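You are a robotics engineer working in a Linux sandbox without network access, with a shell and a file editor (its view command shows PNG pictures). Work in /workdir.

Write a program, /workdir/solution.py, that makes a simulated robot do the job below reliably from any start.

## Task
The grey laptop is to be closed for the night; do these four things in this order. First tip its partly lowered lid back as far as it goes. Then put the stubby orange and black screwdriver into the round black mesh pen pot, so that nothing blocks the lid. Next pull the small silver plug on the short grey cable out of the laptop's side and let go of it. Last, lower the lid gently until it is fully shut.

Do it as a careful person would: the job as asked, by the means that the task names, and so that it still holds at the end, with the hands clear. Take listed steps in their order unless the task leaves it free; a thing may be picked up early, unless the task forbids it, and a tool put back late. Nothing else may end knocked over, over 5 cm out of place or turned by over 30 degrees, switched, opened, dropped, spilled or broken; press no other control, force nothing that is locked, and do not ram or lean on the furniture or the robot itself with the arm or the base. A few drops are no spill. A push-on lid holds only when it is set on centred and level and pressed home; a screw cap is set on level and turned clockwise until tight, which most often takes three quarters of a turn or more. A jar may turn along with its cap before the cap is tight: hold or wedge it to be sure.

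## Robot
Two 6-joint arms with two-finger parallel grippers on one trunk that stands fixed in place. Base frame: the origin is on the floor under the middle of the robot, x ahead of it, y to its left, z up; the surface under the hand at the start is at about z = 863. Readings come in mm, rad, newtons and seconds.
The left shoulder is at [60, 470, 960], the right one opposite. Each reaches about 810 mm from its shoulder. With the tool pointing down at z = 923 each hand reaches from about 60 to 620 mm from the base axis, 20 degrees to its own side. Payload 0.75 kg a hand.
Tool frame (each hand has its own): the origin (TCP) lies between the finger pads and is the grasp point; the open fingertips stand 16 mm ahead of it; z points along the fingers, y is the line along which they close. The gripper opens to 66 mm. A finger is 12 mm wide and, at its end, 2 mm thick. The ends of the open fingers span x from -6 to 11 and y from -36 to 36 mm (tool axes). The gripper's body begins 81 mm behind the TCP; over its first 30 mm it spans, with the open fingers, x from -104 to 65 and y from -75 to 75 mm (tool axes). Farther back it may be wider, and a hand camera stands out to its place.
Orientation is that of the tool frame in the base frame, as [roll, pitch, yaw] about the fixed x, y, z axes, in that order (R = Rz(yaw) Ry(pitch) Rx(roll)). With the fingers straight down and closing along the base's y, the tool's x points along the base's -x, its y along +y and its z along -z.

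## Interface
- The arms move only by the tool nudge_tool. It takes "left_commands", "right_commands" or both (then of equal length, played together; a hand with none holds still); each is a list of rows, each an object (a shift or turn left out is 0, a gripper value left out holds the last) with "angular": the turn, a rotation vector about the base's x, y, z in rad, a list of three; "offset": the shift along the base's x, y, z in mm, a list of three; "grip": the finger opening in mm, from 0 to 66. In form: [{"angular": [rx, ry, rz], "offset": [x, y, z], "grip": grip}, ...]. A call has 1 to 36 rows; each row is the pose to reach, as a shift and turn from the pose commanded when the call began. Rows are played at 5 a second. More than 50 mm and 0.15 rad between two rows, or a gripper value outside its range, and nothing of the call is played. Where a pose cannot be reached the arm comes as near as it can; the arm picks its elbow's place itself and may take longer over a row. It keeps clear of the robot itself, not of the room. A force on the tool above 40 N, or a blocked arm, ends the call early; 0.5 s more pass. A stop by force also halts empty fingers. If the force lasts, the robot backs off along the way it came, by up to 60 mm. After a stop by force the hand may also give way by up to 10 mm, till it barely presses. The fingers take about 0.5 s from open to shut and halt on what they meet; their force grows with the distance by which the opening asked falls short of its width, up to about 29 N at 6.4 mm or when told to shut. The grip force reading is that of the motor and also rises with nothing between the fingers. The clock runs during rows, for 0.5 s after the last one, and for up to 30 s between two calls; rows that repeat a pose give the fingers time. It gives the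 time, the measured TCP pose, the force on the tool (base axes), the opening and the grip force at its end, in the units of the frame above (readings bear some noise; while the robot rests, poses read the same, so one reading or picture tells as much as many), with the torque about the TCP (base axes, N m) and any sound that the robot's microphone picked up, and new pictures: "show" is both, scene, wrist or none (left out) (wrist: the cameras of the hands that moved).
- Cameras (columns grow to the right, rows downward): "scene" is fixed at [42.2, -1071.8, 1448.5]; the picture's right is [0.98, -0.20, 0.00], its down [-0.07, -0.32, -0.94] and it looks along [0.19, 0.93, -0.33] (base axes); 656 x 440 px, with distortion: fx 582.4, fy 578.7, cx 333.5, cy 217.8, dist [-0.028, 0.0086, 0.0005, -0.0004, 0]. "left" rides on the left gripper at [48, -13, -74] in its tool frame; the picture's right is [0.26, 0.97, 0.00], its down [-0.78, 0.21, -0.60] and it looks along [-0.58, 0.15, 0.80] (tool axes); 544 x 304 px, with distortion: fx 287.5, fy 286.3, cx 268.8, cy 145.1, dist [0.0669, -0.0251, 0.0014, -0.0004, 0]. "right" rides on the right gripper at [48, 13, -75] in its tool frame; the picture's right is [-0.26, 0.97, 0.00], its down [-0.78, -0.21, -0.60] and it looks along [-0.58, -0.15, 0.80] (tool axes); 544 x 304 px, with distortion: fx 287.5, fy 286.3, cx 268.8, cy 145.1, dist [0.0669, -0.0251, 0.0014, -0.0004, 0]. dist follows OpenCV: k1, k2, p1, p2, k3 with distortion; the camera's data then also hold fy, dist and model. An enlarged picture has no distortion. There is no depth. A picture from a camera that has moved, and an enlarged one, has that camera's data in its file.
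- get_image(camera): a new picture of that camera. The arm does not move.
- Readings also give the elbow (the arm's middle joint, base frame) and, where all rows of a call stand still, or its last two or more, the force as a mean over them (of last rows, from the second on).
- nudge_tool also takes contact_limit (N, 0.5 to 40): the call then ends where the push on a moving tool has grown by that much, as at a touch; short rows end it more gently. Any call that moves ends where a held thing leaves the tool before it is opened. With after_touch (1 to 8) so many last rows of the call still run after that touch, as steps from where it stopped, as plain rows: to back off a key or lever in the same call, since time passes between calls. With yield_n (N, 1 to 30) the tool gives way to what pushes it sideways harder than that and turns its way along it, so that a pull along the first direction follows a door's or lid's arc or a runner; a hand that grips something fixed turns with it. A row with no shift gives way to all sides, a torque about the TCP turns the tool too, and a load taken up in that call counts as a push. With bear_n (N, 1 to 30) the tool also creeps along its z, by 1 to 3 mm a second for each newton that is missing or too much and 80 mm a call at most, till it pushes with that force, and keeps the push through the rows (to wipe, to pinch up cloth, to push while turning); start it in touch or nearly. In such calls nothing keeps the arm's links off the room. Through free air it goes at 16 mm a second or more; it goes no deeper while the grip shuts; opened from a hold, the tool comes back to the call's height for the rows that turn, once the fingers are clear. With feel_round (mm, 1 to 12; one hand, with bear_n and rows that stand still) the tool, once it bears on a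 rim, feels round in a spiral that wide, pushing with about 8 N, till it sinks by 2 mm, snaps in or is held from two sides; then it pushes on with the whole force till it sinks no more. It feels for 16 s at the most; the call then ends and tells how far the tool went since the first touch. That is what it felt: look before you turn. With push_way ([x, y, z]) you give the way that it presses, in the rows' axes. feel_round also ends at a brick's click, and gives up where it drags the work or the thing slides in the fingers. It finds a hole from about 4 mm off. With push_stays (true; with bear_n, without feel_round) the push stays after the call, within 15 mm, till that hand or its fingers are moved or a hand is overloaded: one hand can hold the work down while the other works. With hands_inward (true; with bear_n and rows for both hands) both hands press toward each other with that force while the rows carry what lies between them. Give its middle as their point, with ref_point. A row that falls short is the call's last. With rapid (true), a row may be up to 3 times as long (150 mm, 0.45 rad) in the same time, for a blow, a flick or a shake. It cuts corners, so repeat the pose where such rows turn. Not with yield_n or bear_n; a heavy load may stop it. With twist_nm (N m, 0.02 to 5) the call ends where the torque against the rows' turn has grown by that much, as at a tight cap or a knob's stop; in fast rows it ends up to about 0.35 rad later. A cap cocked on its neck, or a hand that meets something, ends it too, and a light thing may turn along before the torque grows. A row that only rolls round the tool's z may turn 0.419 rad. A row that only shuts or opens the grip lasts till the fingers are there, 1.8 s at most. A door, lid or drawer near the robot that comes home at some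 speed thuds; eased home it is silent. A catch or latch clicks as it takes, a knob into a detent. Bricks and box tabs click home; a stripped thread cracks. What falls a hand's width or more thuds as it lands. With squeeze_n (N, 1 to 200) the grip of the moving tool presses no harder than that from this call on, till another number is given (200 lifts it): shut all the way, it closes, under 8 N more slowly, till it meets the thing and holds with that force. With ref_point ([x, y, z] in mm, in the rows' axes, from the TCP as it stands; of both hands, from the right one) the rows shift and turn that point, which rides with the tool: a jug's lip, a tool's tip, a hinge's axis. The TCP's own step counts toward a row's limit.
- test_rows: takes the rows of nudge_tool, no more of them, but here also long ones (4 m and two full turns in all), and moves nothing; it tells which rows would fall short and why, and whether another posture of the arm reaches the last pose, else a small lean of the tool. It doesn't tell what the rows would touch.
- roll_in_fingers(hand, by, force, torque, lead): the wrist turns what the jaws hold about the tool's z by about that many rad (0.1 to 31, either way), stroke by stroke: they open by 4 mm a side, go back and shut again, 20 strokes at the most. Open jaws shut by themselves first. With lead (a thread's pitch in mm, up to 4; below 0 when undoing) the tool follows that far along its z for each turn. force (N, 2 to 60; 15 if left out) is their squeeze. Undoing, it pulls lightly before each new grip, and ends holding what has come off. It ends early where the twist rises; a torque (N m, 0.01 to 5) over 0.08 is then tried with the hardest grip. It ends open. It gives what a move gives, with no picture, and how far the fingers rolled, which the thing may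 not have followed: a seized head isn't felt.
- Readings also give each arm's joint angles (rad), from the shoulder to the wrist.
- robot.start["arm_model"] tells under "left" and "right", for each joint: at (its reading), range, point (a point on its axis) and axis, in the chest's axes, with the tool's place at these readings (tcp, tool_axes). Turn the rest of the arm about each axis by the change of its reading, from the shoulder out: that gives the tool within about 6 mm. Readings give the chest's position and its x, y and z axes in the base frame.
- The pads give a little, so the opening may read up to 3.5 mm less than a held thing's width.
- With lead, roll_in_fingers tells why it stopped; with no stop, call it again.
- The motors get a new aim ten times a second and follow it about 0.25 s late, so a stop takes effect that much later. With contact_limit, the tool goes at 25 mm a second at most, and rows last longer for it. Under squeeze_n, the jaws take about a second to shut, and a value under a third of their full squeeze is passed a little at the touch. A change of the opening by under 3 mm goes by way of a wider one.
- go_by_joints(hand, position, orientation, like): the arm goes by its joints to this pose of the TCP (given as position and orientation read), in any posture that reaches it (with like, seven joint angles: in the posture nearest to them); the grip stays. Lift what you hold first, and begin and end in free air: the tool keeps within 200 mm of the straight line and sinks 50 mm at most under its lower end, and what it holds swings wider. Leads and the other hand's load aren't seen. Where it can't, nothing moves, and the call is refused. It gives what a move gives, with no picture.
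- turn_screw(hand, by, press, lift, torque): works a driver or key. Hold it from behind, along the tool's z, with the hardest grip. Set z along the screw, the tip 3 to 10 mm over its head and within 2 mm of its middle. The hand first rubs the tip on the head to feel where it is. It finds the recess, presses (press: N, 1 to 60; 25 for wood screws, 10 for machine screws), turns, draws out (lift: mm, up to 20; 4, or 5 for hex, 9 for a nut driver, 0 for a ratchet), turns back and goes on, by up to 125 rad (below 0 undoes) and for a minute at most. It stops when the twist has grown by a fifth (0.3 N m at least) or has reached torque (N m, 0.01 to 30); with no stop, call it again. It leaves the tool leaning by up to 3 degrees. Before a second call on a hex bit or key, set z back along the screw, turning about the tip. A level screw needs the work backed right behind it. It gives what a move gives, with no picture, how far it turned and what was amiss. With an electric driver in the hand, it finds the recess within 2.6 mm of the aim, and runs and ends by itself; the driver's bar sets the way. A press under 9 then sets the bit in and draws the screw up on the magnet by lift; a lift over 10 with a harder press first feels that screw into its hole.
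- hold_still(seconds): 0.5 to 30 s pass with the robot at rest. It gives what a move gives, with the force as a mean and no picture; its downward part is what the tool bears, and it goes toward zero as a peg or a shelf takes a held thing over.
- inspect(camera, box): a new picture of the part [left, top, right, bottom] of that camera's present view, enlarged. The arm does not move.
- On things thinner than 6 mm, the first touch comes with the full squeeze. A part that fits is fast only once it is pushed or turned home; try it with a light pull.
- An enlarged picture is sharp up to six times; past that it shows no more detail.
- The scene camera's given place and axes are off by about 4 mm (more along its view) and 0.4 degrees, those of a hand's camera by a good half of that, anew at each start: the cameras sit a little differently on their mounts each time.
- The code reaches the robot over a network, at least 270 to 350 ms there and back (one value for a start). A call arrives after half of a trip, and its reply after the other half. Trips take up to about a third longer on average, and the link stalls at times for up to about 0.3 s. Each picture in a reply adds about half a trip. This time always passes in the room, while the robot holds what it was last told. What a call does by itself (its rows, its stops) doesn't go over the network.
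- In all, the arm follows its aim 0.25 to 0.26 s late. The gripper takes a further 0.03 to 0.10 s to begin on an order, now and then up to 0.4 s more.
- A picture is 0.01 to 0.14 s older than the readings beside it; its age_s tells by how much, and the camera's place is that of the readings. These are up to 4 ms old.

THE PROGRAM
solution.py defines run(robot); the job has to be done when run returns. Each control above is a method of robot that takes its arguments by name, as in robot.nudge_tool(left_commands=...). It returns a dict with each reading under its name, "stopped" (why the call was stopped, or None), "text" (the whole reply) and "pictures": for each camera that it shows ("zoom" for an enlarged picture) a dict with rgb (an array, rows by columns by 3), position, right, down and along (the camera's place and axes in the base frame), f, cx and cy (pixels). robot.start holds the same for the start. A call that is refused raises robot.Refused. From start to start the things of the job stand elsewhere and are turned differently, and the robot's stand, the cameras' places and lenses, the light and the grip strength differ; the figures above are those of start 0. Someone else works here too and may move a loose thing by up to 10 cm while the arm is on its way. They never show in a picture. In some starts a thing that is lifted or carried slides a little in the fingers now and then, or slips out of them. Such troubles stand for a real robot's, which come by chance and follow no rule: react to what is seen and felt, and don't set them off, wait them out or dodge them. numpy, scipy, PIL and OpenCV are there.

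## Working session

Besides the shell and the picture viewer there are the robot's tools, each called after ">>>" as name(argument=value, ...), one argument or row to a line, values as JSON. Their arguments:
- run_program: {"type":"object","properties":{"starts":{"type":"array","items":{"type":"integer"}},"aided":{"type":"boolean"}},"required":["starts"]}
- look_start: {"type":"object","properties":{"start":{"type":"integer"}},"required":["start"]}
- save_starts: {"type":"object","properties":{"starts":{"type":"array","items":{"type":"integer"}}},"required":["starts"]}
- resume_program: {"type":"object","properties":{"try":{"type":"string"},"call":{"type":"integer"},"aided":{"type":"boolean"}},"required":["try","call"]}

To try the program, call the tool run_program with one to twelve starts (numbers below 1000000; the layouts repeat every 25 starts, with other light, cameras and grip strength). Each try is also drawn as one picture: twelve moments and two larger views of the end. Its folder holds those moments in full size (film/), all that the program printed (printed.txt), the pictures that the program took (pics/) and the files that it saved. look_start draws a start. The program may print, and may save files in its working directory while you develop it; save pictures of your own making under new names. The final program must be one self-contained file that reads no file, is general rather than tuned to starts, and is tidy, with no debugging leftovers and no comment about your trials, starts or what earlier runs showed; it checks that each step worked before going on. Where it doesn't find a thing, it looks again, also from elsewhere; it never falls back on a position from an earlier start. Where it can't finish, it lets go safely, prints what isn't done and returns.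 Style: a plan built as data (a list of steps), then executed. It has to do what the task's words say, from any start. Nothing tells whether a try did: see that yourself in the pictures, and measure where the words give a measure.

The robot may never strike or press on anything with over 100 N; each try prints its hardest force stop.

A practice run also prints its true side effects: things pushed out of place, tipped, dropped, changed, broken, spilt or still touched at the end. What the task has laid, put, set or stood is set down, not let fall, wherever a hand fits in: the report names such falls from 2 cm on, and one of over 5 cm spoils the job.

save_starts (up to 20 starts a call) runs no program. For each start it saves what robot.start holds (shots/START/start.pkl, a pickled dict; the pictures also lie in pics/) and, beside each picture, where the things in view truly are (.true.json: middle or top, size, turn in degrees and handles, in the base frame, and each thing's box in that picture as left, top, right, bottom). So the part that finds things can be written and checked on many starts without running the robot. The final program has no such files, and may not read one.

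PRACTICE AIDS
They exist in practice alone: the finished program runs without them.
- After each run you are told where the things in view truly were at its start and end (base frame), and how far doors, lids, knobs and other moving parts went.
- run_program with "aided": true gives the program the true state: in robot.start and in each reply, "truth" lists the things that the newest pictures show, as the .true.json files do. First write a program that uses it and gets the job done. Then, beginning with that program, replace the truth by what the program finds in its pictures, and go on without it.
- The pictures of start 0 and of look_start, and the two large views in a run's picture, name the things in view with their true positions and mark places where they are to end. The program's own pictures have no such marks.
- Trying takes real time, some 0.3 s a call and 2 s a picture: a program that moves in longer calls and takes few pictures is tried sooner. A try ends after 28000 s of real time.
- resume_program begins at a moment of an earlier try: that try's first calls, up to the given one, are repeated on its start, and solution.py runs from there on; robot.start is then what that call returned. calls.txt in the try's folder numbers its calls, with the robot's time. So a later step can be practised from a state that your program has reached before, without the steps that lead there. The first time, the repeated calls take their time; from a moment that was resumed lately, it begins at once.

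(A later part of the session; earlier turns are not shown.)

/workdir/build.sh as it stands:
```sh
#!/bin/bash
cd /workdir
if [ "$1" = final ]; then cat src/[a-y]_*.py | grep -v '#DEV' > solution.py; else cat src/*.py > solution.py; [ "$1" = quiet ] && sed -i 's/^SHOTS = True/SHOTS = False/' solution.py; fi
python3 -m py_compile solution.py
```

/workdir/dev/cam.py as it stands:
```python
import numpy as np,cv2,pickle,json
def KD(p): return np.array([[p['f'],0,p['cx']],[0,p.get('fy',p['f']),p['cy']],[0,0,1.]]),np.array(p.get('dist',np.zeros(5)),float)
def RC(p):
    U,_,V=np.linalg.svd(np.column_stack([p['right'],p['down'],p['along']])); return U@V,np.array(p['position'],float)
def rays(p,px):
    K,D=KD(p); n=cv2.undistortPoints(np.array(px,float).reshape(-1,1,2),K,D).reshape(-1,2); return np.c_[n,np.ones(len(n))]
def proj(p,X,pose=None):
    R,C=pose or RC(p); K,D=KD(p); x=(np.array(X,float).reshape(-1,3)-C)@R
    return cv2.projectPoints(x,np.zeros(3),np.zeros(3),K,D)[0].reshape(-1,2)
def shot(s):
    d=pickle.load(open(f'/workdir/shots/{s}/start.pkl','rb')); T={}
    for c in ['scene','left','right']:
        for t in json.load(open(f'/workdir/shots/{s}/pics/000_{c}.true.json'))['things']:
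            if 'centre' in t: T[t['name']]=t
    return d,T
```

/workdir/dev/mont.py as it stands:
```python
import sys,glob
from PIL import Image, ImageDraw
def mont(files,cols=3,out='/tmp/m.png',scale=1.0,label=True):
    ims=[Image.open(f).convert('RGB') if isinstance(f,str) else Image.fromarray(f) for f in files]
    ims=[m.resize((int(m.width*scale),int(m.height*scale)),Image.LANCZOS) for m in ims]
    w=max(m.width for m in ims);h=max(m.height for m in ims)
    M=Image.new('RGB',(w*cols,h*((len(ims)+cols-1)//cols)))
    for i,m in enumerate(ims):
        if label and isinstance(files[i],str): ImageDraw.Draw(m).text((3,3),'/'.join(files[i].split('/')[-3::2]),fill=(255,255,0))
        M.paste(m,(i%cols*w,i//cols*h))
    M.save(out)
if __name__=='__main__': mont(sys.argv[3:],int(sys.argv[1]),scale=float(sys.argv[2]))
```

```bash
cd /workdir && cat src/e_job.py src/z_dev.py dev/lib.py
```

```text
# ---------------------------------------------------------------- the workplace

HAND_BODY = np.vstack([grid([-104, -70], [-30, 0, 30], [-81, -115, -150]),
                       grid([-35, 0, 35], [-75, -38, 0, 38, 75], [-81, -115]),
                       grid([65], [-35, 0, 35], [-81, -115]),
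                       grid([-35, 35], [-40, 40], [-150, -190, -230])])
APRON, APRON_HEIGHT, CLUTTER_HEIGHT = 80.0, 28.0, 100.0


class Bench:
    """The robot, what is known of the things before it, and safe ways to move among them."""

    def __init__(self, robot):
        self.robot = robot
        self.left, self.right = Arm(robot, "left"), Arm(robot, "right")
        self.frame = self.lid = self.pot = self.busy = None
        self.surveyed = set()

    def is_clear(self, pose, fingers=True, load=()):
        """Whether the hand and its load keep off the laptop, the pot and the clutter round them."""
        tips = [finger_outline(side, OPEN, length) for side in (1, -1) for length in (30, 65)]
        points = pose.p + np.vstack([HAND_BODY, *tips, *load]) @ pose.R.T
        x, y, z = points.T
        near = (abs(x + DEPTH / 2) < DEPTH / 2 + APRON) & (abs(y) < HALF_WIDTH + APRON)
        low = z < np.where(near, APRON_HEIGHT, CLUTTER_HEIGHT)
        if low[:len(points) if fingers else len(HAND_BODY)].any():
            return False
        if self.pot is not None and np.any((np.hypot(x - self.pot[0], y - self.pot[1]) < POT_RADIUS + 22) & (z < POT_HEIGHT + 15)):
            return False
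        up = on_lid(self.lid, 1, 0) - HINGE_Z * Z
        nearest = np.clip((points - HINGE_Z * Z) @ up, 0, LID_LENGTH)[:, None] * up + HINGE_Z * Z
        nearest[:, 1] = np.clip(y, -HALF_WIDTH, HALF_WIDTH)
        return np.linalg.norm(points - nearest, axis=1).min() > 22

    def route(self, arm, start, end, load=()):
        """Joint angles on a clear way between two poses, rising no more than needed, or None."""
        for height in max(start.p[2], end.p[2]) + np.array([-np.inf, 0, 30, 60, 100, 150]):
            stops = [start] + [shifted(pose, max(height - pose.p[2], 0) * Z) for pose in (start, end)] + [end]
            if height > -np.inf and not all(arm.reaches(pose) for pose in stops[1:3]):
                continue
            path = []
            for first, second in zip(stops, stops[1:]):
                low, high = arm.joints_for(first), arm.joints_for(second)
                count = int(np.ceil(max(abs(high - low).max() / 0.11, np.linalg.norm(second.p - first.p) / 30)))
                path += list(np.linspace(low, high, count + 1)[1:])
            clear = [self.is_clear(arm.pose_at(joints), load=load) for joints in path]
            if all(clear[1:-1]):
                return path
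        return None

    def travel(self, arm, pose, load=()):
        if self.busy not in (None, arm):
            self.park(self.busy)
        self.busy = arm
        path = self.route(arm, arm.pose, pose, load)
        if path is None:
            raise Trouble("the arm has no clear way")
        return arm.play(path)

    def park(self, arm):
        self.busy = arm
        self.travel(arm, arm.pose_at(PARKED))
        self.busy = None

    def go_see(self, arm, target, distance, lean, azimuth, load=()):
        """Bring a hand's camera to bear on a place, from as near that direction as it can."""
        sight = arm.mount.p + distance * unit([-0.37, -0.1 * arm.sign, 0.93])
        changes = grid(np.arange(-120, 121, 15) * DEG, np.arange(-16, 41, 8) * DEG)
        for swing, tip in sorted(changes, key=lambda change: np.hypot(change[0], 2 * change[1])):
            pose = placing(sight, target, tilted(azimuth + swing, lean + tip - 22 * DEG))
            if arm.reaches(pose) and self.is_clear(pose, load=load) and self.route(arm, arm.pose, pose, load) is not None:
                return self.travel(arm, pose, load)
        return False

    def survey(self, arm, vantages):
        """Views from several vantages; an arm's first survey also tells how its camera sits."""
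        shots = [arm.snapshot() for vantage in vantages if self.go_see(arm, *vantage)]
        if shots and arm not in self.surveyed:
            arm.mount = fit_mount([self.robot.start["pictures"][arm.side]] + [shot[0] for shot in shots], arm.mount)
        views = []
        for shot in shots:
            if arm.take_fix(*shot):
                self.surveyed.add(arm)
            views.append(arm.view_of(*shot))
        return views

    def get_bearings(self, arm):
        """Look at the keyboard until the arm knows where its hand truly is."""
        for distance in (250, 200, 300):
            if arm in self.surveyed:
                return
            side = arm.sign * DEG
            self.survey(arm, [([-95, 0, KEY_Z], distance, 42 * DEG, 20 * side),
                              ([-80, 0, KEY_Z], distance - 30, 55 * DEG, 55 * side),
                              ([-40, 0, KEY_Z], distance, 50 * DEG, 5 * side)])
        if arm not in self.surveyed:
            raise Trouble(f"the {arm.side} camera does not find the keyboard")

    def locate_laptop(self):
        """Find the screen with the scene camera, else with the hands' cameras from several places."""
        def pictures():
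            yield self.robot.start["pictures"]["scene"], 8
            for arm in (self.right, self.left):
                arm.play(np.linspace(arm.joints, PARKED, 15))
            yield self.robot.get_image(camera="scene")["pictures"]["scene"], 8
            for arm in (self.right, self.left):
                for y, azimuth in ((-250, 45), (-150, 30), (-80, 15), (-150, 0)):
                    arm.move(Pose(np.array([200, arm.sign * y, 300]), tilted(arm.sign * azimuth * DEG, 35 * DEG)), speed=150)
                    yield arm.snapshot()[0], 20
                    yield self.robot.get_image(camera="scene")["pictures"]["scene"], 8
                arm.play(np.linspace(arm.joints, PARKED, 15))

        for picture, slack in pictures():
            found = find_laptop(View(picture, camera_pose(picture)), slack)
            if found:
                self.frame, self.lid = found
                for arm in (self.right, self.left):
                    arm.refer_to(self.frame)
                self.park(self.right)
                return

    def measure_lid(self, arm):
        """The lid's angle as a hand's camera sees it from the side, or None."""
        views = self.survey(arm, [([-30, 30 * arm.sign, 20], 280, lean * DEG, arm.sign * azimuth * DEG)
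                                  for lean, azimuth in ((52, 65), (45, 50))])
        angles = [angle for angle in map(lid_angle, views) if angle is not None]
        NOTE("lid", np.array(angles) / DEG)  #DEV
        return float(np.mean(angles)) if angles else None


# ---------------------------------------------------------------- the lid

def lid_sweep(arm, contact, arc):
    """Poses that carry a point of the hand along (angle, radius) pairs round the hinge."""
    for y, tilt in ((70, 35), (90, 35), (105, 40), (115, 48), (120, 55)):
        R = tilted(arm.sign * np.pi / 2, tilt * DEG)
        poses = [placing(contact, on_lid(angle, radius, -arm.sign * y), R) for angle, radius in arc]
        if all(map(arm.reaches, poses)):
            return poses
    raise Trouble("the lid is out of reach")


def tip_lid_back(bench, attempt):
    arm = bench.left
    bench.get_bearings(arm)
    before, end = bench.lid - 13 * DEG, LID_STOP + (1 + 2 * attempt) * DEG
    arc = [(angle, 190) for angle in np.linspace(before, end, 25)]
    poses = lid_sweep(arm, FINGERTIP + 5 * X, [(before, 250)] + arc + [(end - 6 * DEG, 192), (end - 25 * DEG, 215)])
    bench.travel(arm, poses[0])
    arm.grip(0, squeeze_n=8)
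    if arm.move(*poses[1:-5], speed=60):
        arm.move(*poses[-5:-2], speed=20)
    NOTE("pushed", arm.pose.p - poses[-3].p); DEVSHOT(bench)  #DEV
    bench.lid = LID_STOP
    arm.move(poses[-2], speed=20)
    arm.move(poses[-1])
    arm.grip(OPEN, squeeze_n=200)


def lid_is_back(bench):
    angle = bench.measure_lid(bench.left)
    if angle is not None:
        bench.lid = min(angle, LID_STOP)
    return angle is not None and angle > LID_STOP - 1.5 * DEG


def shut_lid(bench, attempt):
    """Hook the far finger over the lid's edge, draw it down, and ease it home."""
    arm = bench.left
    bench.measure_lid(arm)
    behind, home = bench.lid + 11 * DEG, (LID_THICKNESS - 5 - 4 * attempt) / 188
    angles = np.r_[np.arange(behind, 10 * DEG, -4 * DEG), 8 * DEG, home]
    arc = [(angle, np.interp(angle, (90 * DEG, 140 * DEG), (188, 197))) for angle in angles]
    hook = FINGERTIP + 5 * X - arm.sign * OPEN / 2 * Y
    above = on_lid(*arc[0], 0) + (60 - HINGE_Z) * Z
    poses = lid_sweep(arm, hook, [(np.arctan2(above[2], -above[0]), np.linalg.norm(above))] + arc)
    bench.travel(arm, poses[0])
    arm.settle(poses[0], 3)
    DEVSHOT(bench, arm)  #DEV
    for i in range(1, len(poses) - 2, 4): arm.move(*poses[i:min(i + 4, len(poses) - 2)], speed=60); DEVSHOT(bench, arm)  #DEV
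    #if arm.move(*poses[1:-2], speed=60):
    arm.move(*poses[-2:], speed=12)
    NOTE("home", arm.pose.p + arm.pose.R @ hook); DEVSHOT(bench, arm)  #DEV
    bench.lid = 0.0
    arm.move(shifted(arm.pose, 70 * Z), speed=60)


def lid_is_shut(bench):
    return bench.measure_lid(bench.left) is None


# ---------------------------------------------------------------- the screwdriver

Carry = namedtuple("Carry", "arm pick drop load")
POT_LEAN, POT_SHIFT = 24 * DEG, 10.0


def locate_pot(bench):
    """Look for the pot round the laptop, beginning on the side of the arm that is to fill it."""
    arm = bench.right
    for place in ([-230, -150, 40], [-110, -230, 40], [-280, -20, 40], [0, -230, 40], [-260, 130, 40]):
        azimuth = arm.bearing(place)
        views = bench.survey(arm, [(place, 300, 20 * DEG, azimuth + swing * DEG) for swing in (-25, 25)])
        pot = find_pot(views, place, 130) if views else None
        if pot is not None:
            bench.pot = pot
            return
    raise Trouble("the pen pot is not to be seen")


def look_into_pot(bench, load=()):
    """A fresh view down into the pot, whose place is brought up to date; None if it is gone."""
    arm = bench.right
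    if not bench.go_see(arm, bench.pot + 60 * Z, 230, 4 * DEG, arm.bearing(bench.pot), load):
        return None
    view = arm.look()
    pot = find_pot([view], bench.pot, 110)
    if pot is not None:
        bench.pot = pot
    return None if pot is None else view


def locate_screwdriver(bench):
    """Search the laptop's deck, then the bench round it, with both hands' cameras."""
    searches = [(bench.right, [-130, 0]), (bench.right, [-90, -80]), (bench.left, [-120, 70]),
                (bench.right, [-150, -210]), (bench.right, [-260, -60]), (bench.left, [-240, 100]),
                (bench.left, [-110, 220]), (bench.right, [-290, -190])]
    for arm, (x, y) in searches:
        bench.get_bearings(arm)
        place = [x, y, DECK_Z]
        views = bench.survey(arm, [(place, 290, 30 * DEG, arm.bearing(place) - arm.sign * swing * DEG) for swing in (0, 40)])
        screwdriver = find_screwdriver(views) or find_screwdriver(views[-1:])
        if screwdriver:
            return screwdriver
    raise Trouble("the screwdriver is not to be seen")


def holding(hold, azimuth, tilt, flip):
    return placing(PAD, hold, tilted(azimuth, tilt) @ about_z(flip))


def backed_off(pose, distance=60):
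    return shifted(pose, distance * (0.25 * Z - 0.85 * pose.R[:, 2]))


def can_work_at(bench, arm, pose):
    poses = (pose, backed_off(pose), shifted(pose, 35 * Z))
    return all(map(arm.reaches, poses)) and all(bench.is_clear(p, fingers=False) for p in poses)


def load_points(tilt, flip):
    """Points of the held screwdriver in the tool frame."""
    axis = (tilted(0, tilt) @ about_z(flip)).T @ about_y(RESTING_DIP) @ X
    return [PAD + length * axis for length in (35, HOLD_TO_TIP)]


def way_into_pot(bench, arm, tilt, flip, pick):
    """Poses that lower the screwdriver tip first and leaning, till the fingers near the rim."""
    hand_tilt = tilt + RESTING_DIP + POT_LEAN - np.pi / 2
    depth = np.interp(-hand_tilt / DEG, (0, 20, 30, 40, 50), (17, 15, 9, 3, -2))
    ways = []
    for azimuth in np.arange(0, 360, 15) * DEG:
        way = [holding(bench.pot - back * level(azimuth) + (POT_HEIGHT + height) * Z, azimuth, hand_tilt, flip)
               for back, height in ((28, 100), (28, 55), (POT_SHIFT, 25), (POT_SHIFT, -depth))]
        if all(map(arm.reaches, way)) and bench.is_clear(way[0]):
            joints = arm.joints_for(way[0])
            ways.append((np.linalg.norm(joints - arm.joints_for(pick)) + abs(joints[5]) / 2, way))
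    return min(ways, key=lambda way: way[0])[1] if ways else None


def grasp_for_pot(bench, screwdriver):
    """A hold from behind the butt, which lets the screwdriver be stood in the pot, or None."""
    for tilt, flip, arm in itertools.product(np.array([38, 44, 32, 27]) * DEG, (0, np.pi), (bench.right, bench.left)):
        pick = holding(*screwdriver, tilt, flip)
        if can_work_at(bench, arm, pick) and way_into_pot(bench, arm, tilt, flip, pick):
            return arm, tilt, flip, None
    return None


def grasp_for_turning(bench, screwdriver):
    """A hold from above and a place on the palm rest from which grasp_for_pot works, or None."""
    rests = [Screwdriver(np.array([-172, y, DECK_Z + HOLD_RADIUS]), azimuth * DEG)
             for y, azimuth in grid((20, 55, -15, 90), (30, 10, 50, -10))]
    rests = [rest for rest in rests if all(grasp_for_pot(bench, rest._replace(azimuth=rest.azimuth + off)) for off in (-0.2, 0.2))]
    for tilt in np.array([0, 12, -12, 24, -24, 36, -36]) * DEG:
        for arm, rest, flip in itertools.product((bench.right, bench.left), rests, (0, np.pi)):
            if all(can_work_at(bench, arm, holding(*thing, tilt, flip)) for thing in (screwdriver, rest)):
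                return arm, tilt, flip, rest
    return None


def holds_screwdriver(arm):
    return 22 < arm.opening < 40


def pick_up(bench, arm, screwdriver, tilt, flip):
    """Close in with a fresh look at each stop, grip and lift; False if it is not held."""
    bench.get_bearings(arm)
    pick = holding(*screwdriver, tilt, flip)
    bench.travel(arm, backed_off(pick))
    for distance in (25, 0):
        seen = find_screwdriver([arm.look()])
        if seen is None:
            return False
        planned, pick = pick, holding(*seen, tilt, flip)
        strayed = np.linalg.norm(pick.p - planned.p) + 40 * np.linalg.norm(turn_between(planned.R, pick.R))
        if strayed > 12 + distance or not arm.reaches(pick):
            arm.move(backed_off(planned))
            return False
        if not arm.settle(backed_off(pick, distance), 2):
            arm.move(backed_off(pick))
            return False
    NOTE("at pick", arm.pose.p - pick.p); DEVSHOT(bench, arm)  #DEV
    arm.grip(42)
    arm.grip(0)
    if holds_screwdriver(arm):
        arm.move(shifted(arm.pose, 35 * Z), speed=60)
        DEVSHOT(bench, arm)  #DEV
    return holds_screwdriver(arm)


def let_go(arm, opening):
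    arm.grip(opening)
    arm.move(backed_off(arm.pose), speed=60)
    arm.grip(OPEN)


def stow_screwdriver(bench, attempt):
    bench.get_bearings(bench.right)
    if bench.pot is None:
        locate_pot(bench)
    for _ in range(6):
        screwdriver = locate_screwdriver(bench)
        grasp = grasp_for_pot(bench, screwdriver) or grasp_for_turning(bench, screwdriver)
        if grasp is None:
            raise Trouble("the screwdriver lies where no hand can take it")
        arm, tilt, flip, rest = grasp
        NOTE("grasp", arm.side, tilt / DEG, flip, rest)  #DEV
        load = load_points(tilt, flip)
        if not pick_up(bench, arm, screwdriver, tilt, flip):
            let_go(arm, OPEN)
        elif rest:
            down = holding(*rest, tilt, flip)
            if bench.travel(arm, shifted(down, 35 * Z), load) and holds_screwdriver(arm):
                arm.settle(shifted(down, 10 * Z), 3)
                arm.move(shifted(down, -1.5 * Z), speed=20)
                DEVSHOT(bench, arm)  #DEV
            let_go(arm, 56)
        else:
            way = way_into_pot(bench, arm, tilt, flip, arm.pose)
            if bench.travel(arm, way[0], load) and holds_screwdriver(arm):
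                DEVSHOT(bench, arm)  #DEV
                arm.move(*way[1:3], speed=60)
                DEVSHOT(bench, arm)  #DEV
                arm.move(way[3], speed=30)
                NOTE("in pot", arm.pose.p - way[3].p); DEVSHOT(bench, arm)  #DEV
            let_go(arm, 41)
            return


def screwdriver_is_stowed(bench):
    view = look_into_pot(bench)
    NOTE("orange in pot", view and orange_in_pot(view, bench.pot))  #DEV
    return view is not None and orange_in_pot(view, bench.pot) > 120


# ---------------------------------------------------------------- the plug

PLUG_GAP, PULL = 24.0, 20.0


def plug_grasp(arm, plug):
    """The most upright pose in reach with the fingertips astride the plug, just off the bench."""
    tips = np.vstack([finger_outline(side, PLUG_GAP, 0) for side in (1, -1)])
    for lean, tilt in ((0, 10), (4, 12), (8, 15), (12, 20), (16, 25), (20, 28), (25, 30)):
        R = about_y(-lean * DEG) @ tilted(np.pi / 2, tilt * DEG)
        height = 0.5 - (tips @ R.T)[:, 2].min()
        pad = FINGERTIP + Z * (plug[2] - height - (R @ FINGERTIP)[2]) / R[2, 2]
        pose = placing(pad, plug - 2.5 * Y, R)
        if all(map(arm.reaches, (pose, backed_off(pose), shifted(pose, -1.5 * PULL * Y)))):
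            return pose
    raise Trouble("the plug is out of reach")


def plug_gap(plug):
    """How far the front of the plug's body is from the socket."""
    place, turn = plug
    return np.linalg.norm(place + PLUG_LENGTH / 2 * level(turn + np.pi / 2) - SOCKET)


def locate_plug(bench):
    arm = bench.right
    for distance, lean, azimuth in ((190, 25, 80), (170, 35, 50), (220, 20, 20)):
        for view in bench.survey(arm, [(SOCKET - 15 * Y, distance, lean * DEG, azimuth * DEG)]):
            plug = find_plug(view)
            if plug:
                return plug
    raise Trouble("the plug is not to be seen")


def pull_plug(bench, attempt):
    arm = bench.right
    plug = locate_plug(bench)
    bench.travel(arm, backed_off(plug_grasp(arm, plug[0])))
    arm.grip(PLUG_GAP + 10)
    for distance in (30, 14):
        arm.settle(backed_off(plug_grasp(arm, plug[0]), distance), 1.5)
        plug = find_plug(arm.look()) or plug
    arm.grip(PLUG_GAP)
    grasp = plug_grasp(arm, plug[0])
    arm.settle(grasp, 1.2, speed=25)
    NOTE("at plug", arm.pose.p - grasp.p, grasp.R[:, 2]); DEVSHOT(bench, arm)  #DEV
    if abs(arm.grip(0) - PLUG_WIDTH + 1) < 4:
        DEVSHOT(bench, arm)  #DEV
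        arm.move(shifted(arm.pose, -PULL * Y), speed=15)
        NOTE("pulled", arm.pose.p - grasp.p); DEVSHOT(bench, arm)  #DEV
    let_go(arm, PLUG_GAP)


def plug_is_out(bench):
    return plug_gap(locate_plug(bench)) > PLUG_TONGUE + 3


# ---------------------------------------------------------------- the plan

Step = namedtuple("Step", "name act is_done attempts")
PLAN = [
    Step("tip the lid back", tip_lid_back, lid_is_back, 3),
    Step("put the screwdriver into the pen pot", stow_screwdriver, screwdriver_is_stowed, 4),
    Step("pull the plug", pull_plug, plug_is_out, 4),
    Step("shut the lid", shut_lid, lid_is_shut, 1),
]


def run(robot):
    bench = Bench(robot)
    DEVBENCH(bench)  #DEV
    done = 0
    try:
        bench.locate_laptop()
        for step in PLAN:
            for attempt in range(step.attempts):
                NOTE("STEP", step.name, attempt)  #DEV
                step.act(bench, attempt)
                if step.is_done(bench):
                    break
            else:
                raise Trouble("its check kept failing")
            done += 1
        bench.park(bench.busy)
    except (Trouble, robot.Refused) as trouble:
        print(f"Stopped: {trouble}. Not done: {', '.join(step.name for step in PLAN[done:])}.")

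# dev harness
import pickle, time, traceback
np.set_printoptions(precision=2, suppress=True, linewidth=220, legacy="1.25")
_LOG, _B = [], []
def NOTE(*a):
    with open("dbg.txt", "a") as f: print(*[round(float(x), 3) if isinstance(x, (float, np.floating)) else x for x in a], file=f)
def DEVBENCH(b): _B.append(b)
SHOTS = True
def DEVSHOT(bench, arm=None):
    if not SHOTS: return
    a = arm or bench.busy
    p = bench.robot.start["pictures"]["scene"]; c = View(p, camera_pose(p)).project(bench.frame.p + bench.frame.R @ a.pose.p)
    w = 170 * p["f"] / np.linalg.norm(bench.frame.p - p["position"]) * (1.6 if a.side == "left" else .8)
    c = np.clip(c, [w, w * .67], [655 - w, 439 - w * .67])
    bench.robot.inspect(camera="scene", box=[int(c[0] - w), int(c[1] - w * .67), int(c[0] + w), int(c[1] + w * .67)])
    if arm: bench.robot.get_image(camera=arm.side)
_fix, _view = Arm.take_fix, Arm.view_of
def _take_fix(self, *shot):
    a = self.pose_at(shot[1]); ok = _fix(self, *shot); b = self.pose_at(shot[1])
    NOTE("  fix", self.side, "pic", shot[0].get("n"), ok, b.p - a.p, turn_between(a.R, b.R) / DEG)
    _LOG.append(dict(side=self.side, n=shot[0].get("n"), picture={k: v for k, v in shot[0].items() if k != "rgb"}, joints=shot[1], opening=shot[2], error=self.error.copy(), mount=tuple(self.mount), ok=ok))
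    return ok
Arm.take_fix = _take_fix
class _Spy:
    def __init__(s, r): s.r, s.n, s.start, s.Refused = r, 0, r.start, r.Refused
    def __getattr__(s, name):
        def call(**k):
            import glob
            o = getattr(s.r, name)(**k); s.n += 1
            for c, p in o.get("pictures", {}).items():
                fs = sorted(glob.glob(f"pics/*_{c}.png")); p["n"] = fs[-1][5:-4] if fs else None
                if name != "nudge_tool": NOTE("  pic", p["n"])
            if name == "nudge_tool":
                side = "left" if "left_commands" in k else "right"; rows = k[side + "_commands"]
                odd = [l for l in o["text"].split("\n") if not l.startswith(("left_", "right_", "time_s", "chest", "pictures")) and "allow a turn" not in l]
                a = getattr(_B[0], side); p = a.pose_at(np.delete(o[side + "_joint angles"], 2))
                if "show" not in k or odd: NOTE("   #%d" % s.n, o["time_s"], side[0], len(rows), p.p.round(1), "w", o[side + "_grip_width"], "F", o[side + "_wrist_force"], "ODD %s" % odd if odd else "")
            return o
        return call
_run = run
def run(robot):
    t = time.time()
    try: _run(_Spy(robot))
    finally:
        NOTE("real", time.time() - t, "cpu", time.process_time()); pickle.dump(_LOG, open("log.pkl", "wb"))
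import sys,time,pickle,glob; sys.path.insert(0,'/workdir/dev')
from mont import mont
from cam import shot
exec(''.join(open(f).read() for f in sorted(glob.glob('/workdir/src/[a-y]_*.py'))))
np.set_printoptions(precision=2,suppress=True,linewidth=200,legacy="1.25")
NOTE=lambda *a: print(*[round(float(x), 3) if isinstance(x, (float, np.floating)) else x for x in a])
class Rb: pass
def views(run):
    rb=Rb();rb.start=shot(0)[0];out={}
    for d in pickle.load(open(f'/workdir/runs/{run}/log.pkl','rb')):
        A=Arm(rb,d['side']);A.error=d['error'];A.mount=Pose(*d['mount']);p=dict(d['picture'])
        p['rgb']=cv2.imread(f'/workdir/runs/{run}/pics/{d["n"]}.png')[...,::-1]
        v=A.view_of(p,d['joints'],d['opening']);v.d=d;v.arm=A;v.tool=A.pose_at(d['joints']);out[int(d['n'][:3])]=v
    return out
```

```bash
cd /workdir && ./build.sh && ls runs
```

```text
003_start10
004_start1
005_start1
006_start12
006_start3
```

>>> run_program(
  starts=[1],
)

```text
start 1: the program ran to its end; ended at 241 s after 125 calls; force stops 0; side effects: none; picture: runs/007_start1/film.png
truly, at the start (base frame, mm): laptop lid middle [425.0, 53.0, 975.0], turned to 70.0 degrees (shut 0.0, open 130.0); stubby screwdriver middle [344.0, -21.0, 892.0], turned 128.0 degrees; pen pot top [275.0, -173.0, 867.0], turned -90.0 degrees; silver adapter plug middle [480.0, -103.0, 870.0], turned 23.0 degrees; pen pot middle [275.0, -173.0, 912.0], turned -90.0 degrees; rear white controller jumper wire middle [322.0, -292.0, 933.0]; brown header bridge wire middle [270.0, -237.0, 899.0]; grey ground jumper wire middle [337.0, -286.0, 931.0]; front white controller jumper wire middle [321.0, -296.0, 925.0]; red supply jumper wire middle [326.0, -300.0, 926.0]; orange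 hook clip jumper wire middle [272.0, -266.0, 899.0]; front blue controller jumper wire middle [332.0, -301.0, 927.0]; green controller jumper wire middle [344.0, -283.0, 919.0]; orange signal jumper wire middle [338.0, -294.0, 922.0]; violet controller jumper wire middle [353.0, -274.0, 916.0]; teal controller jumper wire middle [323.0, -306.0, 920.0]
truly, at the end (base frame, mm): laptop lid middle [519.0, 93.0, 955.0], turned to 130.0 degrees (shut 0.0, open 130.0); stubby screwdriver middle [278.0, -167.0, 906.0], turned 88.0 degrees; pen pot top [275.0, -173.0, 867.0], turned -90.0 degrees; silver adapter plug middle [488.0, -118.0, 867.0], turned 23.0 degrees; menu key middle [323.0, 85.0, 876.0], slid to -0.0 (shut 0.0, open 1.0); c key middle [348.0, 72.0, 876.0], slid to -0.0 (shut 0.0, open 1.0); x key middle [340.0, 89.0, 876.0], slid to -0.0 (shut 0.0, open 1.0); left alt key middle [315.0, 104.0, 876.0], slid to -0.0 (shut 0.0, open 1.0); v key middle [355.0, 54.0, 876.0], slid to -0.0 (shut 0.0, open 1.0); z key middle [333.0, 107.0, 876.0], slid to -0.0 (shut 0.0, open 1.0); d key middle [360.0, 87.0, 876.0], slid to -0.0 (shut 0.0, open 1.0); space key middle [346.0, 30.0, 876.0], slid to -0.0 (shut 0.0, open 1.0); f key middle [367.0, 70.0, 876.0], slid to -0.0 (shut 0.0, open 1.0); s key middle [352.0, 105.0, 876.0], slid to -0.0 (shut 0.0, open 1.0); b key middle [362.0, 37.0, 876.0], slid to -0.0 (shut 0.0, open 1.0); left ctrl key middle [307.0, 122.0, 876.0], slid to -0.0 (shut 0.0, open 1.0)
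truly, parts that move: laptop lid turns from 0 (shut) to 130 (open) degrees: 70 at the start, 70 to 130 on the way, 130 at the end; menu key slides from 0 (shut) to 1 (open) mm: -0 at the start, -0 to -0 on the way, -0 at the end; left alt key slides from 0 (shut) to 1 (open) mm: -0 at the start, -0 to -0 on the way, -0 at the end; left ctrl key slides from 0 (shut) to 1 (open) mm: -0 at the start, -0 to -0 on the way, -0 at the end; space key slides from 0 (shut) to 1 (open) mm: -0 at the start, -0 to -0 on the way, -0 at the end; x key slides from 0 (shut) to 1 (open) mm: -0 at the start, -0 to -0 on the way, -0 at the end; c key slides from 0 (shut) to 1 (open) mm: -0 at the start, -0 to -0 on the way, -0 at the end; z key slides from 0 (shut) to 1 (open) mm: -0 at the start, -0 to -0 on the way, -0 at the end
Stopped: the lid is out of reach. Not done: shut the lid.
```

```bash
cd /workdir && cat runs/007_start1/dbg.txt | cut -c1-200 | grep -v '^  pic'
```

```text
   #1 2.9 r 10 [-346.4 -369.2  309.9] w 66.0 F [9.6, 4.2, 11.3] 
STEP tip the lid back 0
   #2 8.7 l 24 [-197.1   56.4  121.4] w 66.0 F [4.8, -14.8, 0.3] 
   #4 11.7 l 5 [-142.8   75.2  106. ] w 66.0 F [4.4, -15.1, 0.6] 
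   #6 15.7 l 10 [-154.7   -4.1  129.4] w 66.0 F [-6.7, 21.8, -6.4] 
  fix left pic 004_left True [-7.54  7.48 -0.05] [-1.4   2.39  2.51]
  fix left pic 006_left True [ 1.61 -0.05  0.38] [-0.07 -0.12  0.09]
  fix left pic 009_left True [ 0.07 -0.51 -0.93] [-0.08  0.16  0.05]
   #8 22.2 l 19 [-128.3   70.5  245.5] w 66.0 F [9.1, -14.4, 7.4] 
   #9 27.6 l 3 [-128.4   71.1  247.4] w 0.0 F [5.1, -7.5, 0.4] 
   #10 34.1 l 28 [ 96.8  74.8 188.4] w 0.0 F [-18.6, 6.5, -5.8] 
   #11 37.1 l 11 [123.4  70.3 177.3] w 0.0 F [-19.5, 6.1, -1.9] 
pushed [-1.21 -3.1   2.78]
   #13 39.6 l 6 [114.6  76.7 181.4] w 0.0 F [18.9, -7.8, 2.4] 
   #14 41.5 l 5 [ 60.2  71.7 239.4] w 0.0 F [1.8, -0.3, -8.3] 
   #15 43.3 l 3 [ 59.2  71.4 242.7] w 65.8 F [14.0, -6.5, 4.2] 
   #16 46.4 l 11 [-110.    95.8  154.5] w 65.8 F [8.9, -13.2, 3.4] 
   #18 49.5 l 5 [-128.3   57.9  167. ] w 65.8 F [-6.1, 14.1, -6.1] 
  fix left pic 024_left True [ 1.11  1.31 -0.  ] [ 0.2  -0.23  0.1 ]
  fix left pic 026_left True [-0.43  0.1   0.36] [ 0.02 -0.11 -0.13]
lid [130.75 130.  ]
STEP put the screwdriver into the pen pot 0
   #20 54.6 l 14 [-36.5 380.1 315.7] w 65.8 F [10.4, -5.0, 8.5] 
   #21 58.5 r 15 [-190.1  -22.3  137. ] w 66.0 F [-4.8, -13.5, -2.3] 
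   #23 62.9 r 12 [-144.2  -75.7   99.8] w 66.0 F [11.6, 14.1, 0.1] 
   #25 68.2 r 16 [-152.7    5.   131.5] w 66.0 F [-6.4, -18.9, -3.6] 
  fix right pic 030_right True [-9.73 10.51  0.48] [ 5.26  1.88 -2.37]
  fix right pic 033_right True [-0.03  0.21  1.63] [ 0.37 -0.36  0.2 ]
  fix right pic 036_right True [ 1.69 -1.93 -0.27] [-0.46 -0.08 -0.36]
   #27 72.6 r 9 [-280.2 -135.9  247.2] w 66.0 F [7.8, 14.6, 6.3] 
   #29 76.7 r 10 [-272.  -183.4  245.3] w 66.0 F [9.1, 13.0, 9.2] 
  fix right pic 038_right True [-2.06  2.29  0.24] [ 0.53  0.19 -0.04]
  fix right pic 041_right True [-1.35 -0.2   0.34] [ 0.03  0.22 -0.03]
pot [-260. -149.    5.] 0.478 [0.52849305, 0.4026101] 0.177
   #31 80.5 r 7 [-204.9  -36.4  190.9] w 66.0 F [-8.4, -17.3, -6.8] 
   #33 84.3 r 9 [-212.4   16.5  194.1] w 66.0 F [-6.8, -23.2, -10.1] 
  fix right pic 044_right True [ 1.3  -0.63 -1.14] [-0.11 -0.26  0.06]
  fix right pic 046_right True [-0.4  -0.09  0.05] [0.   0.09 0.04]
screwdriver Screwdriver(hold=array([-128.82,  -66.88,   29.3 ]), azimuth=1.807595714594046) 0.857
grasp right 38.0 0 None
   #35 91.9 r 25 [-121.6 -102.2   88.9] w 66.0 F [3.0, 2.5, 5.0] 
  fix right pic 049_right True [ 0.09 -0.2  -0.98] [0.09 0.32 0.27]
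screwdriver Screwdriver(hold=array([-128.55,  -67.7 ,   29.3 ]), azimuth=1.8075957145940462) 0.868
   #37 95.2 r 4 [-126.7  -83.5   55.4] w 66.0 F [15.2, 10.9, 0.4] 
   #38 96.4 r 2 [-125.5  -83.2   59.6] w 66.0 F [-2.6, 0.4, -7.4] 
  fix right pic 052_right True [1.06 0.02 0.77] [ 0.15 -0.13 -0.07]
screwdriver Screwdriver(hold=array([-133.6 ,  -43.81,   29.3 ]), azimuth=1.6825957145940462) 0.642
   #40 99.3 r 3 [-118.8 -100.3   91. ] w 66.0 F [-1.8, 0.4, -8.7] 
   #41 100.7 r 3 [-118.3 -101.2   91. ] w 66.0 F [-0.6, 0.4, -7.6] 
   #42 103.0 r 7 [-109.1 -130.5  145.3] w 66.0 F [-0.4, 0.9, -8.5] 
   #43 104.5 r 3 [-109.2 -130.5  146.3] w 66.0 F [0.0, 2.4, -7.6] 
   #44 108.7 r 17 [-206.3  -38.2  191.8] w 66.0 F [-0.1, -1.5, -8.5] 
   #46 112.5 r 9 [-209.6   19.8  198.6] w 66.0 F [-8.3, -26.3, -13.4] 
  fix right pic 061_right True [0.24 0.04 0.75] [-0.01 -0.18 -0.11]
  fix right pic 063_right True [-0.09 -0.    1.03] [-0.02 -0.22 -0.11]
screwdriver Screwdriver(hold=array([-128.84,  -66.75,   29.3 ]), azimuth=1.8207963267948963) 0.853
grasp right 38.0 0 None
   #48 120.2 r 25 [-121.9 -103.6  106. ] w 66.0 F [1.9, 3.5, 6.5] 
  fix right pic 066_right True [-0.51 -0.3  -0.54] [ 0.16  0.34 -0.01]
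screwdriver Screwdriver(hold=array([-127.84,  -67.7 ,   29.3 ]), azimuth=1.8193951023931951) 0.866
   #50 123.7 r 6 [-124.5  -83.3   43.4] w 66.0 F [2.8, 1.7, 4.9] 
   #51 125.1 r 3 [-124.   -81.8   53. ] w 66.0 F [12.9, 10.2, -3.7] 
   #52 126.4 r 2 [-123.1  -84.7   58.7] w 66.0 F [16.6, 14.6, -2.3] 
  fix right pic 070_right True [-0.41  0.33 -0.47] [0.06 0.07 0.12]
screwdriver Screwdriver(hold=array([-156.47,  -38.48,   29.3 ]), azimuth=5.509586531581288) 0.618
   #54 129.2 r 3 [-119.5 -100.3   91.8] w 66.0 F [-1.2, -0.3, -8.2] 
   #55 130.7 r 3 [-119.2 -100.6   91.8] w 66.0 F [-1.5, -0.1, -8.4] 
   #56 132.9 r 7 [-108.9 -131.6  146.7] w 66.0 F [-1.8, -0.1, -8.0] 
   #57 134.3 r 3 [-108.5 -131.5  147.3] w 66.0 F [0.3, 0.3, -8.0] 
   #58 138.6 r 17 [-204.9  -35.5  191.6] w 66.0 F [3.1, 3.1, -5.7] 
   #60 142.5 r 9 [-211.9   18.6  200.2] w 66.0 F [-4.8, -16.8, -6.6] 
  fix right pic 078_right True [ 1.22 -0.4   1.47] [-0.02 -0.4  -0.08]
  fix right pic 081_right True [-0.04  1.13  0.63] [ 0.17 -0.1   0.1 ]
screwdriver Screwdriver(hold=array([-129.19,  -66.83,   29.3 ]), azimuth=1.8075957145940462) 0.857
grasp right 38.0 0 None
   #62 150.2 r 25 [-122.6 -103.8  102.5] w 66.0 F [1.7, 3.2, 3.7] 
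  fix right pic 084_right True [-1.22 -0.09 -0.96] [0.07 0.41 0.07]
screwdriver Screwdriver(hold=array([-128.57,  -66.58,   29.3 ]), azimuth=1.8207963267948966) 0.9
   #64 153.6 r 6 [-125.2  -82.2   45.7] w 66.0 F [2.6, 0.9, 6.3] 
   #65 155.1 r 3 [-124.6  -80.9   51.7] w 66.0 F [8.0, 7.6, -6.5] 
   #66 156.4 r 2 [-124.   -82.7   60.9] w 66.0 F [16.5, 14.7, -1.9] 
   #67 157.6 r 2 [-125.2  -82.6   60.3] w 66.0 F [1.5, 1.5, 3.5] 
  fix right pic 089_right True [ 0.28 -0.44 -0.91] [ 0.01  0.05 -0.01]
screwdriver Screwdriver(hold=array([-129.82,  -66.15,   29.3 ]), azimuth=1.9443951023931954) 0.807
   #69 160.7 r 4 [-129.5  -67.9   40.4] w 66.0 F [-15.2, -14.9, 0.0] 
   #70 161.9 r 2 [-126.8  -69.5   34.7] w 66.0 F [-16.0, -12.4, 0.8] 
   #71 163.1 r 2 [-130.5  -69.4   30.1] w 66.0 F [14.3, 11.4, -4.9] 
   #72 164.4 r 2 [-128.5  -68.7   36.6] w 66.0 F [0.2, 1.8, -7.4] 
at pick [0.14 0.33 0.9 ]
   #75 167.2 r 3 [-127.7  -68.5   39. ] w 42.0 F [-1.5, -0.6, -7.0] 
   #76 168.8 r 3 [-127.4  -68.3   41.3] w 35.5 F [-3.2, -1.6, -0.2] 
   #77 170.5 r 4 [-127.   -68.8   71. ] w 35.5 F [-1.0, -0.7, -9.6] 
   #80 175.4 r 15 [-263.2 -171.5  214.5] w 35.5 F [9.9, 15.5, 4.5] 
   #83 179.0 r 9 [-262.5 -156.2  128. ] w 35.5 F [2.1, 2.6, 5.2] 
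   #86 182.4 r 8 [-262.8 -154.5   90.8] w 35.5 F [1.4, 2.2, 5.2] 
in pot [-1.27  0.3   0.62]
   #89 184.8 r 3 [-262.8 -154.5   89.2] w 40.5 F [2.3, 1.5, 5.3] 
   #90 187.1 r 7 [-256.6 -135.1  153.1] w 40.6 F [-7.3, -15.7, -5.3] 
   #91 188.7 r 3 [-256.4 -135.4  153.1] w 65.5 F [-4.0, -10.7, -3.8] 
   #92 191.2 r 8 [-256.  -135.7  200. ] w 65.5 F [-10.1, -16.1, -9.4] 
  fix right pic 118_right True [-0.92  1.31  1.13] [ 0.32 -0.12 -0.04]
pot [-259. -148.    5.] 0.428 [0.4771815, 0.35522133] 0.182
orange in pot 641.393
STEP pull the plug 0
   #94 195.7 r 12 [ -52.2 -189.   100.5] w 65.5 F [-22.1, -16.5, -5.9] 
  fix right pic 120_right True [-0.37 -3.19 -0.96] [-0.22  0.45 -0.14]
plug (array([ -43.5, -161. ,    7. ]), 0.0) 1.174
   #96 198.5 r 3 [ -44.8 -173.9   81.8] w 65.5 F [5.2, 4.0, 7.2] 
   #97 200.6 r 3 [ -45.3 -173.6   78. ] w 33.6 F [8.0, 5.8, 4.9] 
   #98 202.2 r 4 [ -45.3 -166.    48.5] w 33.6 F [7.3, 5.4, 5.9] 
   #99 203.4 r 2 [ -42.7 -168.7   54.6] w 33.6 F [-22.1, -18.6, -3.8] 
   #100 204.7 r 2 [ -42.2 -165.9   49.5] w 33.6 F [20.0, 15.7, 2.8] 
   #101 205.9 r 2 [ -44.3 -168.6   48.9] w 33.6 F [14.9, 12.2, -1.1] 
  fix right pic 128_right True [-0.07  0.15  0.46] [-0.09 -0.09  0.19]
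plug (array([ -43.5, -161.5,    7. ]), 0.0) 1.235
   #103 208.7 r 3 [ -43.6 -166.7   35.5] w 33.6 F [3.7, 2.7, 6.3] 
   #104 210.0 r 2 [ -44.3 -165.3   33.4] w 33.6 F [-21.1, -17.6, -3.1] 
  fix right pic 132_right True [-0.09 -0.19  0.47] [-0.07 -0.04  0.02]
plug (array([ -43., -162.,    7.]), 0.0) 1.254
   #106 212.7 r 3 [ -44.1 -165.4   34. ] w 23.6 F [-15.1, -12.8, -1.2] 
   #107 214.5 r 5 [ -43.8 -164.2   17.5] w 23.6 F [4.2, 2.9, 5.7] 
at plug [-0.81  0.15  0.03] [ 0.    0.17 -0.98]
   #110 217.1 r 3 [ -43.6 -164.1   16.4] w 10.0 F [-2.5, -3.2, 3.7] 
   #113 220.5 r 8 [ -42.7 -179.9   16.5] w 10.0 F [19.8, 18.8, 1.3] ODD ['heard: pop']
pulled [  0.35 -15.62  -0.98]
   #116 222.8 r 3 [ -42.7 -181.5   17.4] w 23.7 F [19.1, 15.9, 1.4] 
   #117 225.1 r 7 [ -39.6 -194.3   77.7] w 24.0 F [-4.2, -1.3, -7.7] 
   #118 226.7 r 3 [ -39.8 -195.5   80.3] w 65.7 F [20.6, 14.9, 1.1] 
   #119 228.3 r 4 [ -52.1 -185.9  105.8] w 65.7 F [-3.3, -3.5, -7.6] 
  fix right pic 148_right True [ 0.73 -0.2   0.19] [ 0.06 -0.05  0.04]
plug (array([ -42., -178.,    7.]), 0.0) 0.7
STEP shut the lid 0
   #121 233.6 r 15 [-350.7 -356.5  320.1] w 65.7 F [10.1, 4.7, 8.6] 
   #122 237.1 l 13 [-108.8   95.5  145.2] w 65.8 F [1.2, -1.4, 5.9] 
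   #124 240.1 l 5 [-125.6   56.5  167.3] w 65.8 F [-6.0, 14.8, -6.0] 
  fix left pic 152_left True [ 0.04 -0.3  -0.22] [0.01 0.05 0.1 ]
  fix left pic 154_left True [-0.43 -0.22  0.02] [ 0.04  0.05 -0.05]
lid [130.5 130.5]
real 319.459 cpu 8.121
```

View /workdir/runs/007_start1/film.png

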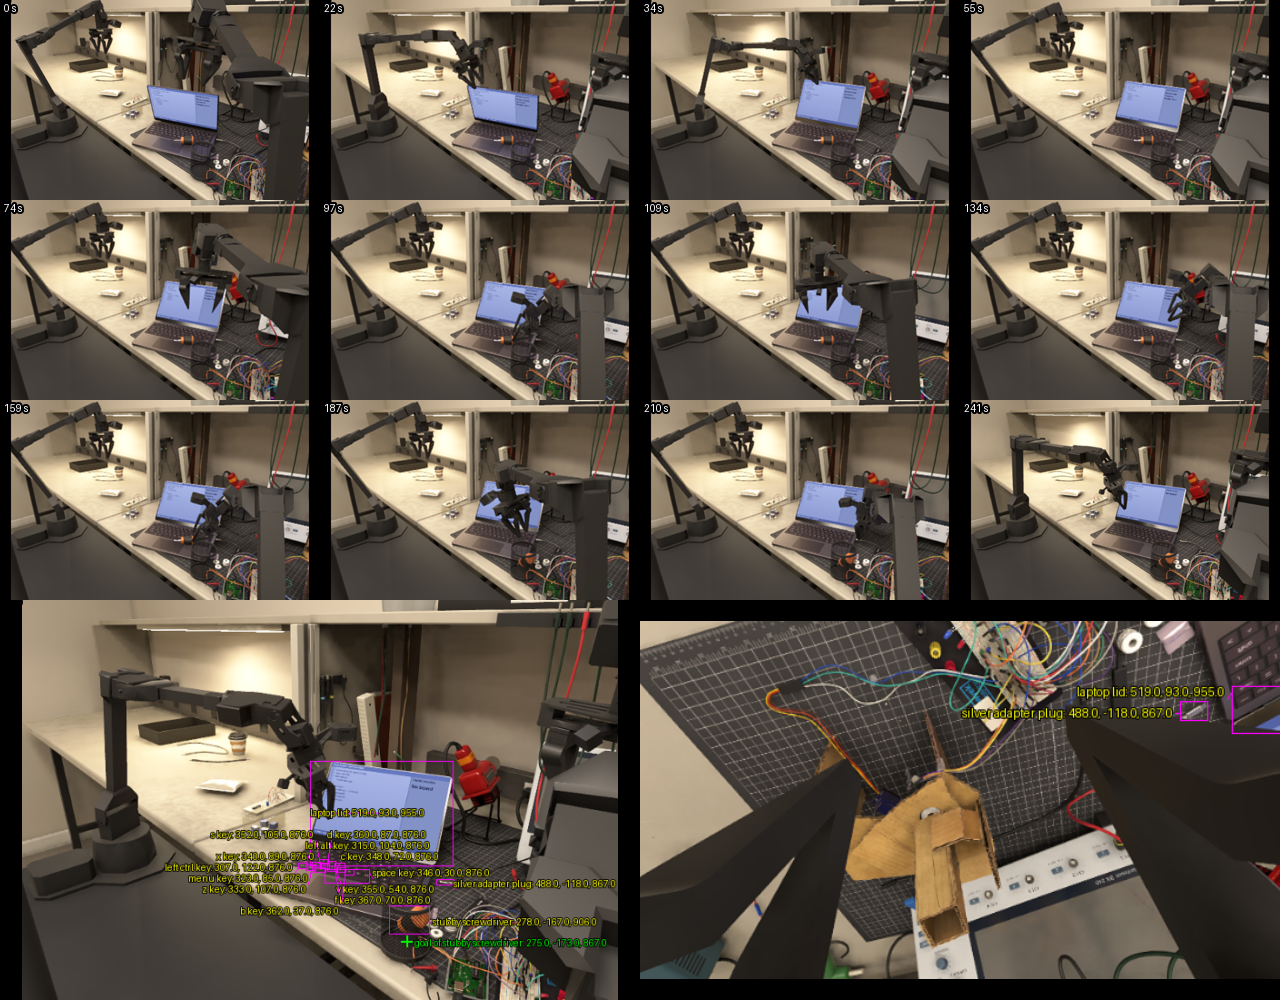

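```bash
cd /workdir && head -c 900 runs/007_start1/calls.txt; ls runs/007_start1; grep '^  pic' runs/007_start1/dbg.txt | tr -d '\n'; cd runs/007_start1/pics; python3 /workdir/dev/mont.py 4 0.6 $(grep '^  pic' ../dbg.txt | awk '{print $2".png"}' | tail -n +2)
```

```text
1 2.9 s nudge_tool
2 8.7 s nudge_tool
3 9.7 s nudge_tool
4 11.7 s nudge_tool
5 12.8 s nudge_tool
6 15.7 s nudge_tool
7 16.8 s nudge_tool
8 22.2 s nudge_tool
9 27.6 s nudge_tool
10 34.1 s nudge_tool
11 37.1 s nudge_tool
12 37.5 s inspect
13 39.6 s nudge_tool
14 41.5 s nudge_tool
15 43.3 s nudge_tool
16 46.4 s nudge_tool
17 47.5 s nudge_tool
18 49.5 s nudge_tool
19 50.5 s nudge_tool
20 54.6 s nudge_tool
21 58.5 s nudge_tool
22 59.5 s nudge_tool
23 62.9 s nudge_tool
24 64.0 s nudge_tool
25 68.2 s nudge_tool
26 69.2 s nudge_tool
27 72.6 s nudge_tool
28 73.6 s nudge_tool
29 76.7 s nudge_tool
30 77.7 s nudge_tool
31 80.5 s nudge_tool
32 81.5 s nudge_tool
33 84.3 s nudge_tool
34 85.3 s nudge_tool
35 91.9 s nudge_tool
36 93.0 s nudge_tool
37 95.2 s nudge_tool
38 96.4 s nudge_tool
39 97.5 s nudge_tool
40 99.3 s nudge_tool
41 100.7 s nudge_tool
42 103.0 s nudge_tool
43 104.5 s nudge_tool
44 108.7 calls.txt
dbg.txt
film
film.png
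log.pkl
pics
printed.txt
solution.py
  pic 017_zoom  pic 095_zoom  pic 096_right  pic 101_zoom  pic 102_right  pic 104_zoom  pic 105_right  pic 108_zoom  pic 109_right  pic 111_zoom  pic 112_right  pic 135_zoom  pic 136_right  pic 138_zoom  pic 139_right  pic 141_zoom  pic 142_right
```

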